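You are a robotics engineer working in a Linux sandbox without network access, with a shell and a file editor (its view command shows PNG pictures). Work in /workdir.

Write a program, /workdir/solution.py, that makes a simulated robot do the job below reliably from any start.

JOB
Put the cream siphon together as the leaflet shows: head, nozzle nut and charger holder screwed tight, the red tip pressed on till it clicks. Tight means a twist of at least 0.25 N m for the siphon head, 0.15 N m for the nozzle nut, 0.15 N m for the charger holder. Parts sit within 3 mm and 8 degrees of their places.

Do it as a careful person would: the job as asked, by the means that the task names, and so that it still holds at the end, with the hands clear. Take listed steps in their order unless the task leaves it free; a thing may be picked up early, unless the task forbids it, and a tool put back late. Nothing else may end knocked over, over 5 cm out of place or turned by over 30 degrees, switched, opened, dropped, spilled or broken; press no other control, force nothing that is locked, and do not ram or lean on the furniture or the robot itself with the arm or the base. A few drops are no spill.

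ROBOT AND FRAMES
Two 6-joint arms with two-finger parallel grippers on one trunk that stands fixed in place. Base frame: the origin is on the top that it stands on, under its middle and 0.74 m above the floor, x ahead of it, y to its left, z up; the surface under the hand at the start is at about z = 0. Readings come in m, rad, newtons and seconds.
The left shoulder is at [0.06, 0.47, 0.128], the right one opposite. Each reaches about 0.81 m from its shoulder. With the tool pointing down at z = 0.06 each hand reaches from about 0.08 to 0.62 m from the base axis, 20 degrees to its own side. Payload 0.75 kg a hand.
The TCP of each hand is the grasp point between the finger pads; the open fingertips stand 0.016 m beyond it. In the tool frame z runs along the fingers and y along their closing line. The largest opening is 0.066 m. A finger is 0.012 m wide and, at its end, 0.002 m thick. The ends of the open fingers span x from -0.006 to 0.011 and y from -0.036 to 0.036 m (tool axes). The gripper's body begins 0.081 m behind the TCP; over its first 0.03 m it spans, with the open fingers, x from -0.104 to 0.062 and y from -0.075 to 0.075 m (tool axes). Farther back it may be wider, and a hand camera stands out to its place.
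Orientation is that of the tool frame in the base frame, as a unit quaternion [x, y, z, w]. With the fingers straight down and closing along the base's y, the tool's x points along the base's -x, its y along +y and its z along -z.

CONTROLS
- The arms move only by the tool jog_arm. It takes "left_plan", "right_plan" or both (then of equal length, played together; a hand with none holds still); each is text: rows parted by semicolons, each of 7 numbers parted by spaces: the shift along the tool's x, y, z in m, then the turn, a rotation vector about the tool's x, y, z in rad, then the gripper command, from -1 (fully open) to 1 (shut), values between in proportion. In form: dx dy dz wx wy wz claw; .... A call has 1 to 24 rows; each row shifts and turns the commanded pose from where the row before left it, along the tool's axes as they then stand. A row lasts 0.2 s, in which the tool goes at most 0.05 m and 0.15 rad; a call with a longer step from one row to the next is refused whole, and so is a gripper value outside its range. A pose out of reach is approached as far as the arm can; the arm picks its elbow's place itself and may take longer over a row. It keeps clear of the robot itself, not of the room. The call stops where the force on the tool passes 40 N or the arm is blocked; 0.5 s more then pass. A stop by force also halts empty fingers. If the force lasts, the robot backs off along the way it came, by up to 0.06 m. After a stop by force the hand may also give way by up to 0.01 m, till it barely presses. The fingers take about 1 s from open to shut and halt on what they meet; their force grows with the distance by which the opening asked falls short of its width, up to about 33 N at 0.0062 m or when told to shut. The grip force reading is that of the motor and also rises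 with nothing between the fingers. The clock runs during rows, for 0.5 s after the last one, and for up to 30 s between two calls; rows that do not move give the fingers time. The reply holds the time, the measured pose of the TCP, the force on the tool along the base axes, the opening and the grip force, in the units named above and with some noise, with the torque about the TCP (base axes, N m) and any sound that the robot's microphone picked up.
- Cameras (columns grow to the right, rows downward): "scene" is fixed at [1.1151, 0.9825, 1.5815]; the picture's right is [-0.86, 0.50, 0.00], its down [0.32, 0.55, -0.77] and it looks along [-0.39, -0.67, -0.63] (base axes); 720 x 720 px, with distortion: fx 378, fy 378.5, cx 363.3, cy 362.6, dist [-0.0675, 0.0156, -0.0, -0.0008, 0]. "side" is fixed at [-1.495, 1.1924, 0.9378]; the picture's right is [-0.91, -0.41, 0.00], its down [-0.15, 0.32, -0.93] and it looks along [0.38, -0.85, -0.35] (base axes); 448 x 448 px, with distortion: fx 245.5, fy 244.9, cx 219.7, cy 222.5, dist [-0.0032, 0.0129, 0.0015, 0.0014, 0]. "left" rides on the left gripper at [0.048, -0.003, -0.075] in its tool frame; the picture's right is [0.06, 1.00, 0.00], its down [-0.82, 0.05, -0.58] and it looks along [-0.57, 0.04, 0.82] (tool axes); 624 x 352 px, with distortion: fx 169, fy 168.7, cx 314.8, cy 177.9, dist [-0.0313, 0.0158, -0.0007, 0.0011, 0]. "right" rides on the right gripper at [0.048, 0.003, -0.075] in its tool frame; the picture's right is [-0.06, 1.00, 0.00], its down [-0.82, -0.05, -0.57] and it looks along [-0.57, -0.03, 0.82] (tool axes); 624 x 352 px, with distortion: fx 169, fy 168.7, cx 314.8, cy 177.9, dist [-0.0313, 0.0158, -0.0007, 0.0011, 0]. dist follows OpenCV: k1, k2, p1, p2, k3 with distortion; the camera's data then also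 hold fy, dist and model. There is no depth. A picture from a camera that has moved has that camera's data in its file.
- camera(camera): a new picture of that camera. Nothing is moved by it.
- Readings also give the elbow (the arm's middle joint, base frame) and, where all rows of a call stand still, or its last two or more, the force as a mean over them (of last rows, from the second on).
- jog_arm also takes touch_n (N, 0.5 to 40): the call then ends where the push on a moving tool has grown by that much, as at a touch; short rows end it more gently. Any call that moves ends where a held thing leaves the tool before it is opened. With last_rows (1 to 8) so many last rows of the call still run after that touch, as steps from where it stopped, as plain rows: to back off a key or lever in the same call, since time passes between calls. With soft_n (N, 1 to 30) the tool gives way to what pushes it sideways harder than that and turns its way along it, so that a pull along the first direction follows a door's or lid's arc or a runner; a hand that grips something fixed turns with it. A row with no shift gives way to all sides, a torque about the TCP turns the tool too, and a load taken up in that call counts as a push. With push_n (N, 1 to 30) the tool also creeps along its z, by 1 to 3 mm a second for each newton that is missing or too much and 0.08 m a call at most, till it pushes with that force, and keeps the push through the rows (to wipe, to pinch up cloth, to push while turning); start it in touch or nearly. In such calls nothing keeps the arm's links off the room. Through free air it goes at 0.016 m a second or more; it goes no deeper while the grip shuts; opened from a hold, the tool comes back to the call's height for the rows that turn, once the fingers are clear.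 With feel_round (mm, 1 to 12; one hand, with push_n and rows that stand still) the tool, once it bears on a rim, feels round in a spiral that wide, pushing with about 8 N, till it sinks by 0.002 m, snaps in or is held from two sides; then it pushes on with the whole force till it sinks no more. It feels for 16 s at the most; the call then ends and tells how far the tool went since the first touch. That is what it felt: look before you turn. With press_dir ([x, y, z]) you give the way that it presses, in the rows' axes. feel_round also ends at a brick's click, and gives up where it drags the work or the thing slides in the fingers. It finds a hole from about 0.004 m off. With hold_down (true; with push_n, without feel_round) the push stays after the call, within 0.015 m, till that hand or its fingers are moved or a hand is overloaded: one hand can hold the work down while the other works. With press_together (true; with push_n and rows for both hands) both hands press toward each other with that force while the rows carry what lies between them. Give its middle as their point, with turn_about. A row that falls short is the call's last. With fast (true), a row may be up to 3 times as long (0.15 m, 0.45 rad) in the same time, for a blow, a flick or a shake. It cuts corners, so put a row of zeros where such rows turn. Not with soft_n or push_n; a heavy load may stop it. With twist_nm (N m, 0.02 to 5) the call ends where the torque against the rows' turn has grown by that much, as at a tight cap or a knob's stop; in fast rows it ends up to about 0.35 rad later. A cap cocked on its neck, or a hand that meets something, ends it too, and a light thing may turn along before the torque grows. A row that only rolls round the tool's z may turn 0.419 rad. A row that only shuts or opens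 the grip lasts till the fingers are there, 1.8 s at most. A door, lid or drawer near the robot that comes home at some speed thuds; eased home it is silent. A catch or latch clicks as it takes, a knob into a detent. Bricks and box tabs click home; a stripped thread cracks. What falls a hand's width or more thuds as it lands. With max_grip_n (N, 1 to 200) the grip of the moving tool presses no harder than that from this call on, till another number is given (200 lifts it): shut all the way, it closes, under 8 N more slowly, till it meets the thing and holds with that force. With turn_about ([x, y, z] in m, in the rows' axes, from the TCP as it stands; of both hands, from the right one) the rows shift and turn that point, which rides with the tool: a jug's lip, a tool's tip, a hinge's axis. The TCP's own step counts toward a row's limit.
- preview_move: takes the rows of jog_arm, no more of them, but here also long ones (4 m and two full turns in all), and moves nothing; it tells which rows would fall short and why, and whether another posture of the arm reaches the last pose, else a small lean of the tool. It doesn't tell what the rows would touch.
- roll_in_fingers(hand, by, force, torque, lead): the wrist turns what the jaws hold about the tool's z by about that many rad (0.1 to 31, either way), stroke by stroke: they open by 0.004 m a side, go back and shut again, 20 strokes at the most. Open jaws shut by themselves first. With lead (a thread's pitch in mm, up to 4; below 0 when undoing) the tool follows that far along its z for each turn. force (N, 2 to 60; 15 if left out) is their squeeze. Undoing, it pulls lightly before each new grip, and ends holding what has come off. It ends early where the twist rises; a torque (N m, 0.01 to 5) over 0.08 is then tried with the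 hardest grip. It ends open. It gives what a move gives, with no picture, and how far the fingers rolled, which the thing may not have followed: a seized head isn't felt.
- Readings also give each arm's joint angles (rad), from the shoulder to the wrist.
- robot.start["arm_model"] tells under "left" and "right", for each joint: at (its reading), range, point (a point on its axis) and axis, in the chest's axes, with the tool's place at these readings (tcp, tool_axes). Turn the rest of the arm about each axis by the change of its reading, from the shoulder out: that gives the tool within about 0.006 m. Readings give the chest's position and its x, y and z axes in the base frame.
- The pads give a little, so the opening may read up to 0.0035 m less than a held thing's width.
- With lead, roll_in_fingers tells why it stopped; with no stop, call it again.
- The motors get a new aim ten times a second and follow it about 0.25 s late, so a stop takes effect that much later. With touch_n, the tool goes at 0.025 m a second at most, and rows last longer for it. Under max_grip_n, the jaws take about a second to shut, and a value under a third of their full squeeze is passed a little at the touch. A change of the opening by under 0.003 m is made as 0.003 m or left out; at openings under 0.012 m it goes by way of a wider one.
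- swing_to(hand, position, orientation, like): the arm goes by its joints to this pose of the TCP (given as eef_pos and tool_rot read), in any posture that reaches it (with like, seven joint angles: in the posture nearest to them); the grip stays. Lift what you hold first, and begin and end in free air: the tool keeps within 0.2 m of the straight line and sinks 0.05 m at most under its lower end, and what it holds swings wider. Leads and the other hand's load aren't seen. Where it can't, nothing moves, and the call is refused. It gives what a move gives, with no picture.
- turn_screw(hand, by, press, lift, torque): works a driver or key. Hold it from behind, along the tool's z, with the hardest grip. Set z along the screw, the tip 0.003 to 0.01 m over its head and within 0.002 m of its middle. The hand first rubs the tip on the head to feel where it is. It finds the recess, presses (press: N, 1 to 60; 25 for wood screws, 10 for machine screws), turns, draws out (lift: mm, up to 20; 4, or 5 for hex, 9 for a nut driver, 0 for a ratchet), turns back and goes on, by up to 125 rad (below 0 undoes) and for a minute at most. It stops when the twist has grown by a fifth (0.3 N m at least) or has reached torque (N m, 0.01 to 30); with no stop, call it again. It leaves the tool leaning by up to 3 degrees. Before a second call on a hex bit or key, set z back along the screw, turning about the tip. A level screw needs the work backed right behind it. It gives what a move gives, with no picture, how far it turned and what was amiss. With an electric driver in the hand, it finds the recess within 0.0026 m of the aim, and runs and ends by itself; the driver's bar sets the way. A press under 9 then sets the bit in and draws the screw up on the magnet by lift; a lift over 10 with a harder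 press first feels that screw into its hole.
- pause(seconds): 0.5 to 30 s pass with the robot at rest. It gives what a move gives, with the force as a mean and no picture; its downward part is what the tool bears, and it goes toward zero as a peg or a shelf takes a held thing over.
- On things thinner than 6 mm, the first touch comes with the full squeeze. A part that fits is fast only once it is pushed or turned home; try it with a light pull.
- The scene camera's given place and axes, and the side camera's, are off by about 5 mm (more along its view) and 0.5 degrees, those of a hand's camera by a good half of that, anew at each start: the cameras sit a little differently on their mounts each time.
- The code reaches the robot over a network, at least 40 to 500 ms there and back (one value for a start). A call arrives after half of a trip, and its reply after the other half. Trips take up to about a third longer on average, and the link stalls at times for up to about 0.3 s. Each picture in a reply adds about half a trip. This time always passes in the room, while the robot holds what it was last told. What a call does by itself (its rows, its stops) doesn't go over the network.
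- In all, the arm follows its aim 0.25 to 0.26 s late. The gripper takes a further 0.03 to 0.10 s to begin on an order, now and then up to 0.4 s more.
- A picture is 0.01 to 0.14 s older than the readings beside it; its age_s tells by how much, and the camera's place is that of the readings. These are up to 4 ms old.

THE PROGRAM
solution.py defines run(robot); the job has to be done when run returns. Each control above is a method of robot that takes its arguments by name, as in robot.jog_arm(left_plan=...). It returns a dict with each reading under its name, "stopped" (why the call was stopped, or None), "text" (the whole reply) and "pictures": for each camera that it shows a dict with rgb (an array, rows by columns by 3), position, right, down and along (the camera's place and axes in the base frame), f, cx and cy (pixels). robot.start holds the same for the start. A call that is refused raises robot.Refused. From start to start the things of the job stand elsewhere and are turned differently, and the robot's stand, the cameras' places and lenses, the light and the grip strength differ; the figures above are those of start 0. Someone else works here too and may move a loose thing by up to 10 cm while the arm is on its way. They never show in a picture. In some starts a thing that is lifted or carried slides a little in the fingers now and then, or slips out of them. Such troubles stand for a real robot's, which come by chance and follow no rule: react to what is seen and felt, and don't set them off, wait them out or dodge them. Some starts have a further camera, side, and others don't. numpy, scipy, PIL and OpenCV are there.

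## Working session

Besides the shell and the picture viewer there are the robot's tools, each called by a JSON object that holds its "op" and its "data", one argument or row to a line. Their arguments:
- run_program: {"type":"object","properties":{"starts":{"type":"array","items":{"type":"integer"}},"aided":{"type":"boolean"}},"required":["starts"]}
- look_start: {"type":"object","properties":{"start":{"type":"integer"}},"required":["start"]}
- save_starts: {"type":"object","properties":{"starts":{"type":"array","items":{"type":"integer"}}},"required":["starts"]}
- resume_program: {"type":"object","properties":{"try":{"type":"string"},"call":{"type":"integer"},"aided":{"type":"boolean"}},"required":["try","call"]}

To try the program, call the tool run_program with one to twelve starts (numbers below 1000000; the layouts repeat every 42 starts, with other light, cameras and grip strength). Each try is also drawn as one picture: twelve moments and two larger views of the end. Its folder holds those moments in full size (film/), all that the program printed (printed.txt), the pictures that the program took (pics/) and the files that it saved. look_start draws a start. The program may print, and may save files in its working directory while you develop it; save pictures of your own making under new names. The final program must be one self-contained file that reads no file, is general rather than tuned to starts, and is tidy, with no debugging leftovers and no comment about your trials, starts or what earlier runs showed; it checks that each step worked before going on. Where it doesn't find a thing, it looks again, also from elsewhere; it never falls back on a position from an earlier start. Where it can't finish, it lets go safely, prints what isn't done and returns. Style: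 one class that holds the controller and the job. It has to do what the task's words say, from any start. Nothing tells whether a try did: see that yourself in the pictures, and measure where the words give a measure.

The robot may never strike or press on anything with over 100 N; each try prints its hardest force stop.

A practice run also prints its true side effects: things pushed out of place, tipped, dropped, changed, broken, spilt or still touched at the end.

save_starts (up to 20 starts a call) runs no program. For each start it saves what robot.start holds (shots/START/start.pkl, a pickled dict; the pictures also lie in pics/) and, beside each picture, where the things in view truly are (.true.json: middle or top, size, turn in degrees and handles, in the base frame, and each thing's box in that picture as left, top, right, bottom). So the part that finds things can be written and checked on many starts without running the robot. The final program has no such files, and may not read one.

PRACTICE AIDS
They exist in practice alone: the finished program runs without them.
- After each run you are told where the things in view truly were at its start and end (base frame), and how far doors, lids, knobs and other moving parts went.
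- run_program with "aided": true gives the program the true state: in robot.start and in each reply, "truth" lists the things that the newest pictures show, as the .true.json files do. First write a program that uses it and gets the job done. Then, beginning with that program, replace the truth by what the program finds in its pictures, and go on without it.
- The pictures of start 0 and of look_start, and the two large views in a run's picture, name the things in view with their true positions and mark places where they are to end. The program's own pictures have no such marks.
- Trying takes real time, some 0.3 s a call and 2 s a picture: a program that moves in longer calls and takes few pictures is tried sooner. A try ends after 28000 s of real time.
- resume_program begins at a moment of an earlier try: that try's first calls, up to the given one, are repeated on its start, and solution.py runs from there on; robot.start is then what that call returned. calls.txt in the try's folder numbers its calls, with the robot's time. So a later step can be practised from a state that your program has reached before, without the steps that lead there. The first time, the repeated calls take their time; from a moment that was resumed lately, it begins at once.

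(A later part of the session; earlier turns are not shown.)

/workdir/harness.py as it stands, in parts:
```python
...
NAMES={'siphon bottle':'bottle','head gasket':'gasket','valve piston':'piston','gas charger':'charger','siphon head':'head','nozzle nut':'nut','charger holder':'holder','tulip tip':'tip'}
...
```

```bash
cd /workdir && grep -v "settle" runs/021_start0/log.txt | cut -c1-260
```

```text
[827 1510s cpu1] hold 0.8325 2 [ 1.17  0.53  1.96  0.06 -0.91  0.05]
[830 1517s cpu1]    truth ('tip', [0.326, 0.132, 0.226], -80.0, 2, [0.206, 0.245])
[830 1517s cpu1] refit built 0.6208 [3.9863 7.4506 1.1623]
[833 1521s cpu1]    truth ('tip', [0.326, 0.132, 0.226], -80.0, 2, [0.206, 0.245])
[833 1521s cpu1] refit built 0.6265 [0.3257 0.2197 1.6025]
[836 1527s cpu1] holds 0.0592
[837 1528s cpu1] x axis 0.9998
[837 1528s cpu1] [[[ 0.9215  0.2767  1.0211 -0.0167  1.8296 -2.6863]
  [ 0.9211  0.2437  1.205  -0.0164  1.6784 -2.6854]]] [0.2319]
[840 1535s cpu1]    truth ('tip', [0.327, 0.132, 0.226], -80.0, 2, [0.206, 0.245])
[840 1535s cpu1] refit built 0.6476 [-5.8319 -0.6253 -1.2746]
[842 1538s cpu1]    truth ('tip', [0.327, 0.132, 0.226], -80.0, 2, [0.206, 0.245])
[842 1538s cpu1] refit built 0.6152 [-1.6289  0.2876 -0.1323]
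[845 1541s cpu1]    truth ('tip', [0.327, 0.132, 0.226], -80.0, 2, [0.206, 0.245])
[846 1543s cpu1] grip 0.0168
[847 1543s cpu1]    truth ('tip', [0.326, 0.132, 0.226], -80.0, 2, [0.206, 0.245])
[847 1543s cpu1] CHECKPOINT tipgrip 847
[849 1545s cpu1]    truth ('tip', [0.326, 0.132, 0.225], -80.0, 2, [0.206, 0.245])
[849 1545s cpu1] press [ 0.2289 -0.1222 -0.2496] lead [-2.8048  3.7351 14.1166] [6.3, -8.5, 6.4] [-3.9, -6.4, 3.4] 0.0168
[849 1545s cpu1]      dq [-0.004  -0.0383  0.0079  0.0081 -0.0055  0.0013] tau [ 0.12 -1.41 -3.45  0.02 -1.93 -0.03]
[851 1547s cpu1]    truth ('tip', [0.326, 0.132, 0.224], -80.0, 1, [0.205, 0.243])
[851 1547s cpu1] press [-0.0253  0.0392 -1.4741] lead [-3.1955  3.0879 11.8309] [8.4, -9.2, 7.7] [-2.2, -5.4, 2.6] 0.0168
[851 1547s cpu1]      dq [-0.0013 -0.0311  0.0051  0.0059 -0.0002  0.0003] tau [-0.46 -1.87 -4.26 -0.23 -2.4   0.02]
[853 1549s cpu1]    truth ('tip', [0.326, 0.132, 0.222], -80.0, 1, [0.203, 0.241])
[853 1549s cpu1] press [-0.0151  0.1565 -3.715 ] lead [-1.4124  0.2918 -2.2279] [2.8, -3.2, 8.8] [-2.1, -6.1, 3.0] 0.0168
[853 1549s cpu1]      dq [ 0.001   0.006  -0.0011  0.0025  0.0096 -0.0002] tau [-0.08 -3.2  -3.2  -0.03 -0.71 -0.03]
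[855 1550s cpu1]    truth ('tip', [0.326, 0.132, 0.221], -80.0, 1, [0.202, 0.24])
[855 1550s cpu1] press [ 0.1137  0.1489 -4.6507] lead [-1.375  -0.0463 -4.3047] [0.5, -1.5, 9.4] [-2.6, -5.7, 2.4] 0.0168
[855 1550s cpu1]      dq [ 0.0025  0.0085  0.0022  0.0002  0.0067 -0.0008] tau [ 0.2  -3.99 -3.14  0.16 -0.38  0.03]
[857 1552s cpu1]    truth ('tip', [0.326, 0.132, 0.22], -80.0, 1, [0.201, 0.24])
[857 1552s cpu1] press [-0.0621  0.1437 -5.1373] lead [-1.24   -0.2734 -6.8316] [2.2, -2.3, 11.6] [-3.3, -6.9, 3.8] 0.0168
[857 1552s cpu1]      dq [ 0.0036  0.0111  0.0069 -0.0021  0.0025  0.0001] tau [-0.15 -4.63 -3.95  0.03 -0.59  0.01]
[859 1554s cpu1]    truth ('tip', [0.326, 0.132, 0.22], -80.0, 1, [0.2, 0.239])
[859 1554s cpu1] press [-0.3401  0.0369 -6.1801] lead [-0.9176 -0.2546 -8.8093] [2.7, -2.4, 16.2] [-2.3, -6.0, 2.4] 0.0168
[859 1554s cpu1]      dq [ 0.0006  0.0137  0.0098  0.0032  0.0003 -0.0003] tau [-0.28 -6.42 -5.23 -0.08 -0.5  -0.01]
[860 1556s cpu1] SOUND heard: snap
[861 1556s cpu1]    truth ('tip', [0.326, 0.132, 0.216], -80.0, 1, [0.197, 0.235])
[861 1556s cpu1] press [-0.3757  0.3679 -9.7295] lead [ 0.1259 -0.036  -8.2564] [2.6, -4.5, 17.9] [-4.4, -6.8, 3.3] 0.0168
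[861 1556s cpu1]      dq [-0.0019  0.0168  0.0036  0.0037  0.0046 -0.0032] tau [ 0.3  -7.07 -6.09  0.1  -0.88  0.  ]
[863 1558s cpu1]    truth ('tip', [0.326, 0.132, 0.216], -80.0, 1, [0.197, 0.235])
[863 1558s cpu1] press [-0.3799  0.4661 -9.828 ] lead [ -0.2383  -0.9938 -11.177 ] [-0.6, 0.9, 16.1] [-3.6, -5.6, 3.1] 0.0168
[863 1558s cpu1]      dq [ 0.0018  0.0189  0.0102  0.0002 -0.0031 -0.0042] tau [-0.03 -6.88 -4.44 -0.01  0.4   0.  ]
[865 1560s cpu1]    truth ('tip', [0.326, 0.132, 0.216], -80.0, 1, [0.197, 0.235])
[865 1560s cpu1] press [-0.2168  0.3359 -9.8472] lead [ -0.0691  -1.2557 -14.176 ] [0.7, 1.5, 19.1] [-4.3, -9.1, 3.6] 0.0168
[865 1560s cpu1]      dq [ 0.0025  0.0206  0.0177 -0.0013 -0.0109 -0.0028] tau [-0.69 -8.12 -5.36 -0.26  0.36  0.06]
[867 1562s cpu1]    truth ('tip', [0.327, 0.131, 0.216], -80.0, 1, [0.197, 0.235])
[867 1562s cpu1] press [ 0.8322 -0.2705 -9.855 ] lead [ -0.9611  -0.8859 -17.2222] [3.2, -2.5, 30.4] [-3.8, -8.6, 4.2] 0.0168
[867 1562s cpu1]      dq [ 0.0026  0.0232  0.0242  0.0009 -0.0115  0.0008] tau [ -0.36 -12.53  -9.56  -0.01  -0.58  -0.07]
[869 1564s cpu1]    truth ('tip', [0.327, 0.131, 0.216], -80.0, 1, [0.197, 0.235])
[869 1564s cpu1] press [  0.5153  -0.1518 -10.0432] lead [ -1.8638  -0.8613 -20.0682] [2.5, -1.8, 28.7] [-4.3, -8.1, 2.0] 0.0168
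[869 1564s cpu1]      dq [ 0.0022  0.0316  0.0217  0.0052 -0.0029  0.0017] tau [ -0.35 -12.19  -9.23  -0.08  -0.73  -0.03]
[871 1566s cpu1]    truth ('tip', [0.326, 0.132, 0.216], -80.0, 1, [0.197, 0.235])
[871 1566s cpu1] press [-0.0945  0.2531 -9.9825] lead [  0.3178  -1.7083 -19.6239] [-3.3, 5.6, 18.3] [-4.2, -6.5, 2.2] 0.0168
[871 1566s cpu1]      dq [-0.0009  0.0405  0.0072  0.006   0.0044  0.003 ] tau [-0.39 -8.9  -4.71 -0.14  0.92  0.04]
[873 1567s cpu1]    truth ('tip', [0.326, 0.132, 0.216], -80.0, 1, [0.197, 0.235])
[873 1567s cpu1] press [ 0.1216  0.171  -9.9453] lead [  0.1403  -1.7487 -22.6689] [-4.5, 8.2, 19.5] [-2.6, -4.6, 2.5] 0.0168
[873 1567s cpu1]      dq [0.0005 0.0443 0.012  0.0039 0.0018 0.0033] tau [-0.59 -9.73 -4.6  -0.27  1.47 -0.04]
[875 1569s cpu1]    truth ('tip', [0.326, 0.132, 0.216], -79.0, 0, [0.197, 0.235])
[875 1569s cpu1] press [ -0.372    0.5432 -16.4281] lead [ -1.4996  -1.2076 -22.616 ] [6.3, -5.1, 29.2] [-3.9, -8.4, 4.5] 0.0168
[875 1569s cpu1]      dq [0.0041 0.0436 0.0132 0.0008 0.0057 0.0025] tau [ -0.69 -11.62  -9.87  -0.26  -1.29  -0.11]
[875 1569s cpu1] CHECKPOINT pressed 875
[875 1569s cpu1] END wall 231.6
```

```bash
cd /workdir && cat > t23.py <<'E'
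import json,glob,collections
from harness import *
T=collections.defaultdict(list)
for n in range(40):
    seen={}
    for f in glob.glob(f'shots/{n}/pics/*.true.json'):
        d=json.load(open(f)); d=d if isinstance(d,list) else d.get('things',d)
        for t in d: seen[t['name']]=t
    for k,t in seen.items():
        if k in NAMES: T[NAMES[k]].append(t['tilt'])
for k,v in T.items(): print(k,sorted(collections.Counter(v).items()))
E
python t23.py; cat t18.py; python - <<'E'
import sys; sys.path.insert(0,'/workdir')
import os; os.chdir('/workdir')
from harness import *
c=pickle.load(open('runs/021_start0/calls.pkl','rb'))
for x in c:
    if x[0]==860: print(x[3]['text'][:1500]); print(x[3].keys())
E
```

```text
bottle [(0, 40)]
gasket [(0, 33), (17, 2), (18, 2), (20, 1), (22, 1), (24, 1)]
piston [(0, 39), (82, 1)]
charger [(0, 40)]
head [(0, 36), (15, 1), (16, 1), (17, 1), (20, 1)]
nut [(0, 1), (89, 3), (90, 34)]
holder [(80, 1), (89, 10), (90, 29)]
tip [(83, 1), (85, 1), (86, 4), (87, 30), (113, 2), (115, 1), (131, 1)]
from show import *
import sys
ims=[]; maps=[]; np.set_printoptions(precision=2)
for n in sys.argv[2:]:
    j,V=cal(n); T=V[-1].truth; t=time.process_time(); L=[]; j.note=lambda *w:L.append(w); j.places={}
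    j.read_room(V,j.points); s=''
    for name,P in j.places.items():
        M=[w for w in L if w[0]=='   match' and w[1]==name]; sc=sorted([max([a for a,b in w[3]]+[0]) for w in M])[::-1]
        if 'nest' in name: s+=' n%s'%((apply(invert(j.board),P[:3,3])*1000).astype(int)); continue
        tt=T[[a for a,b in NAMES.items() if b==name][0]]; c=middle_of(name,P)+(P[:3,0]*0.01+P[:3,2]*0.009 if name=='head' else 0)
        s+=' %s(%s)%dmm%+d'%(name[:3],','.join('%d'%(x*100) for x in sc[:2]),length(c-tt['centre'])*1000,np.degrees(np.arccos(P[2,2]))-tt['tilt'])
    P=j.places['holder']; print(n,'%.0fs'%(time.process_time()-t),s,'bore %.1f %.1f'%(bore_shows(P,V),bore_shows(end_over_end('holder',P),V)),'z',[int(1000*lowest(k,P)) for k,P in j.places.items()])
    im=cv2.resize(cv2.applyColorMap(np.uint8(j.heights.clip(0,0.3)*850),cv2.COLORMAP_JET),None,fx=3,fy=3,interpolation=0)
    px=lambda p:np.int32(((np.array(p)[...,:2]-MAP_CORNER[:2])/CELL*3+1.5)[...,::-1])
    e=T['siphon leaflet']; c=apply(pose(turn(2,np.radians(e['yaw'])),e['centre']),np.array([(1,1,0),(1,-1,0),(-1,-1,0),(-1,1,0)])*e['size']/2); cv2.polylines(im,[px(c).copy()],True,(255,255,255))
    maps.append(im[::-1,::-1][:300].copy())
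    del j.note; pickle.dump(j.__dict__,open('cal/cp_f%s.pkl'%n,'wb'))
mont(maps,sys.argv[1],cols=4)
time: 1556.2
left_eef_pos: [0.3237, 0.1287, 0.23]
left_tool_rot: [0.97, -0.243, -0.007, 0.004]
left_ft_force: [2.6, -4.5, 17.9]
left_moment: [0.15, 0.01, 0.0]
left_grip_width: 0.0168
left_grip_force: 32.6
left_joint angles: [0.906, 0.257, 0.0, 1.223, 0.014, 1.667, -2.724]
left_elbow: [0.1431, 0.365, 0.4029]
right_eef_pos: [0.3247, 0.127, 0.1179]
right_tool_rot: [-0.351, 0.617, 0.404, 0.577]
right_ft_force: [-4.4, -6.8, 3.3]
right_moment: [-0.14, 0.06, 0.01]
right_grip_width: 0.0592
right_grip_force: 32.8
right_joint angles: [1.164, 0.677, 0.0, 1.646, 0.054, -0.747, 0.054]
right_elbow: [0.1531, -0.255, 0.324]
left joints allow a turn about the tool's z of: [0.175, -5.76]
chest position: [-0.0, -0.0001, 0.128]
chest axes: [[1.0, 0.0, 0.0001], [0.0, 1.0, 0.0001], [-0.0001, -0.0001, 1.0]]
heard: snap
dict_keys(['stopped', 'text', 'time', 'left_eef_pos', 'left_tool_rot', 'left_ft_force', 'left_moment', 'left_grip_width', 'left_grip_force', 'left_joint angles', 'left_elbow', 'right_eef_pos', 'right_tool_rot', 'right_ft_force', 'right_moment', 'right_grip_width', 'right_grip_force', 'right_joint angles', 'right_elbow', "left joints allow a turn about the tool's z of", 'chest position', 'chest axes', 'heard', 'truth'])
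```

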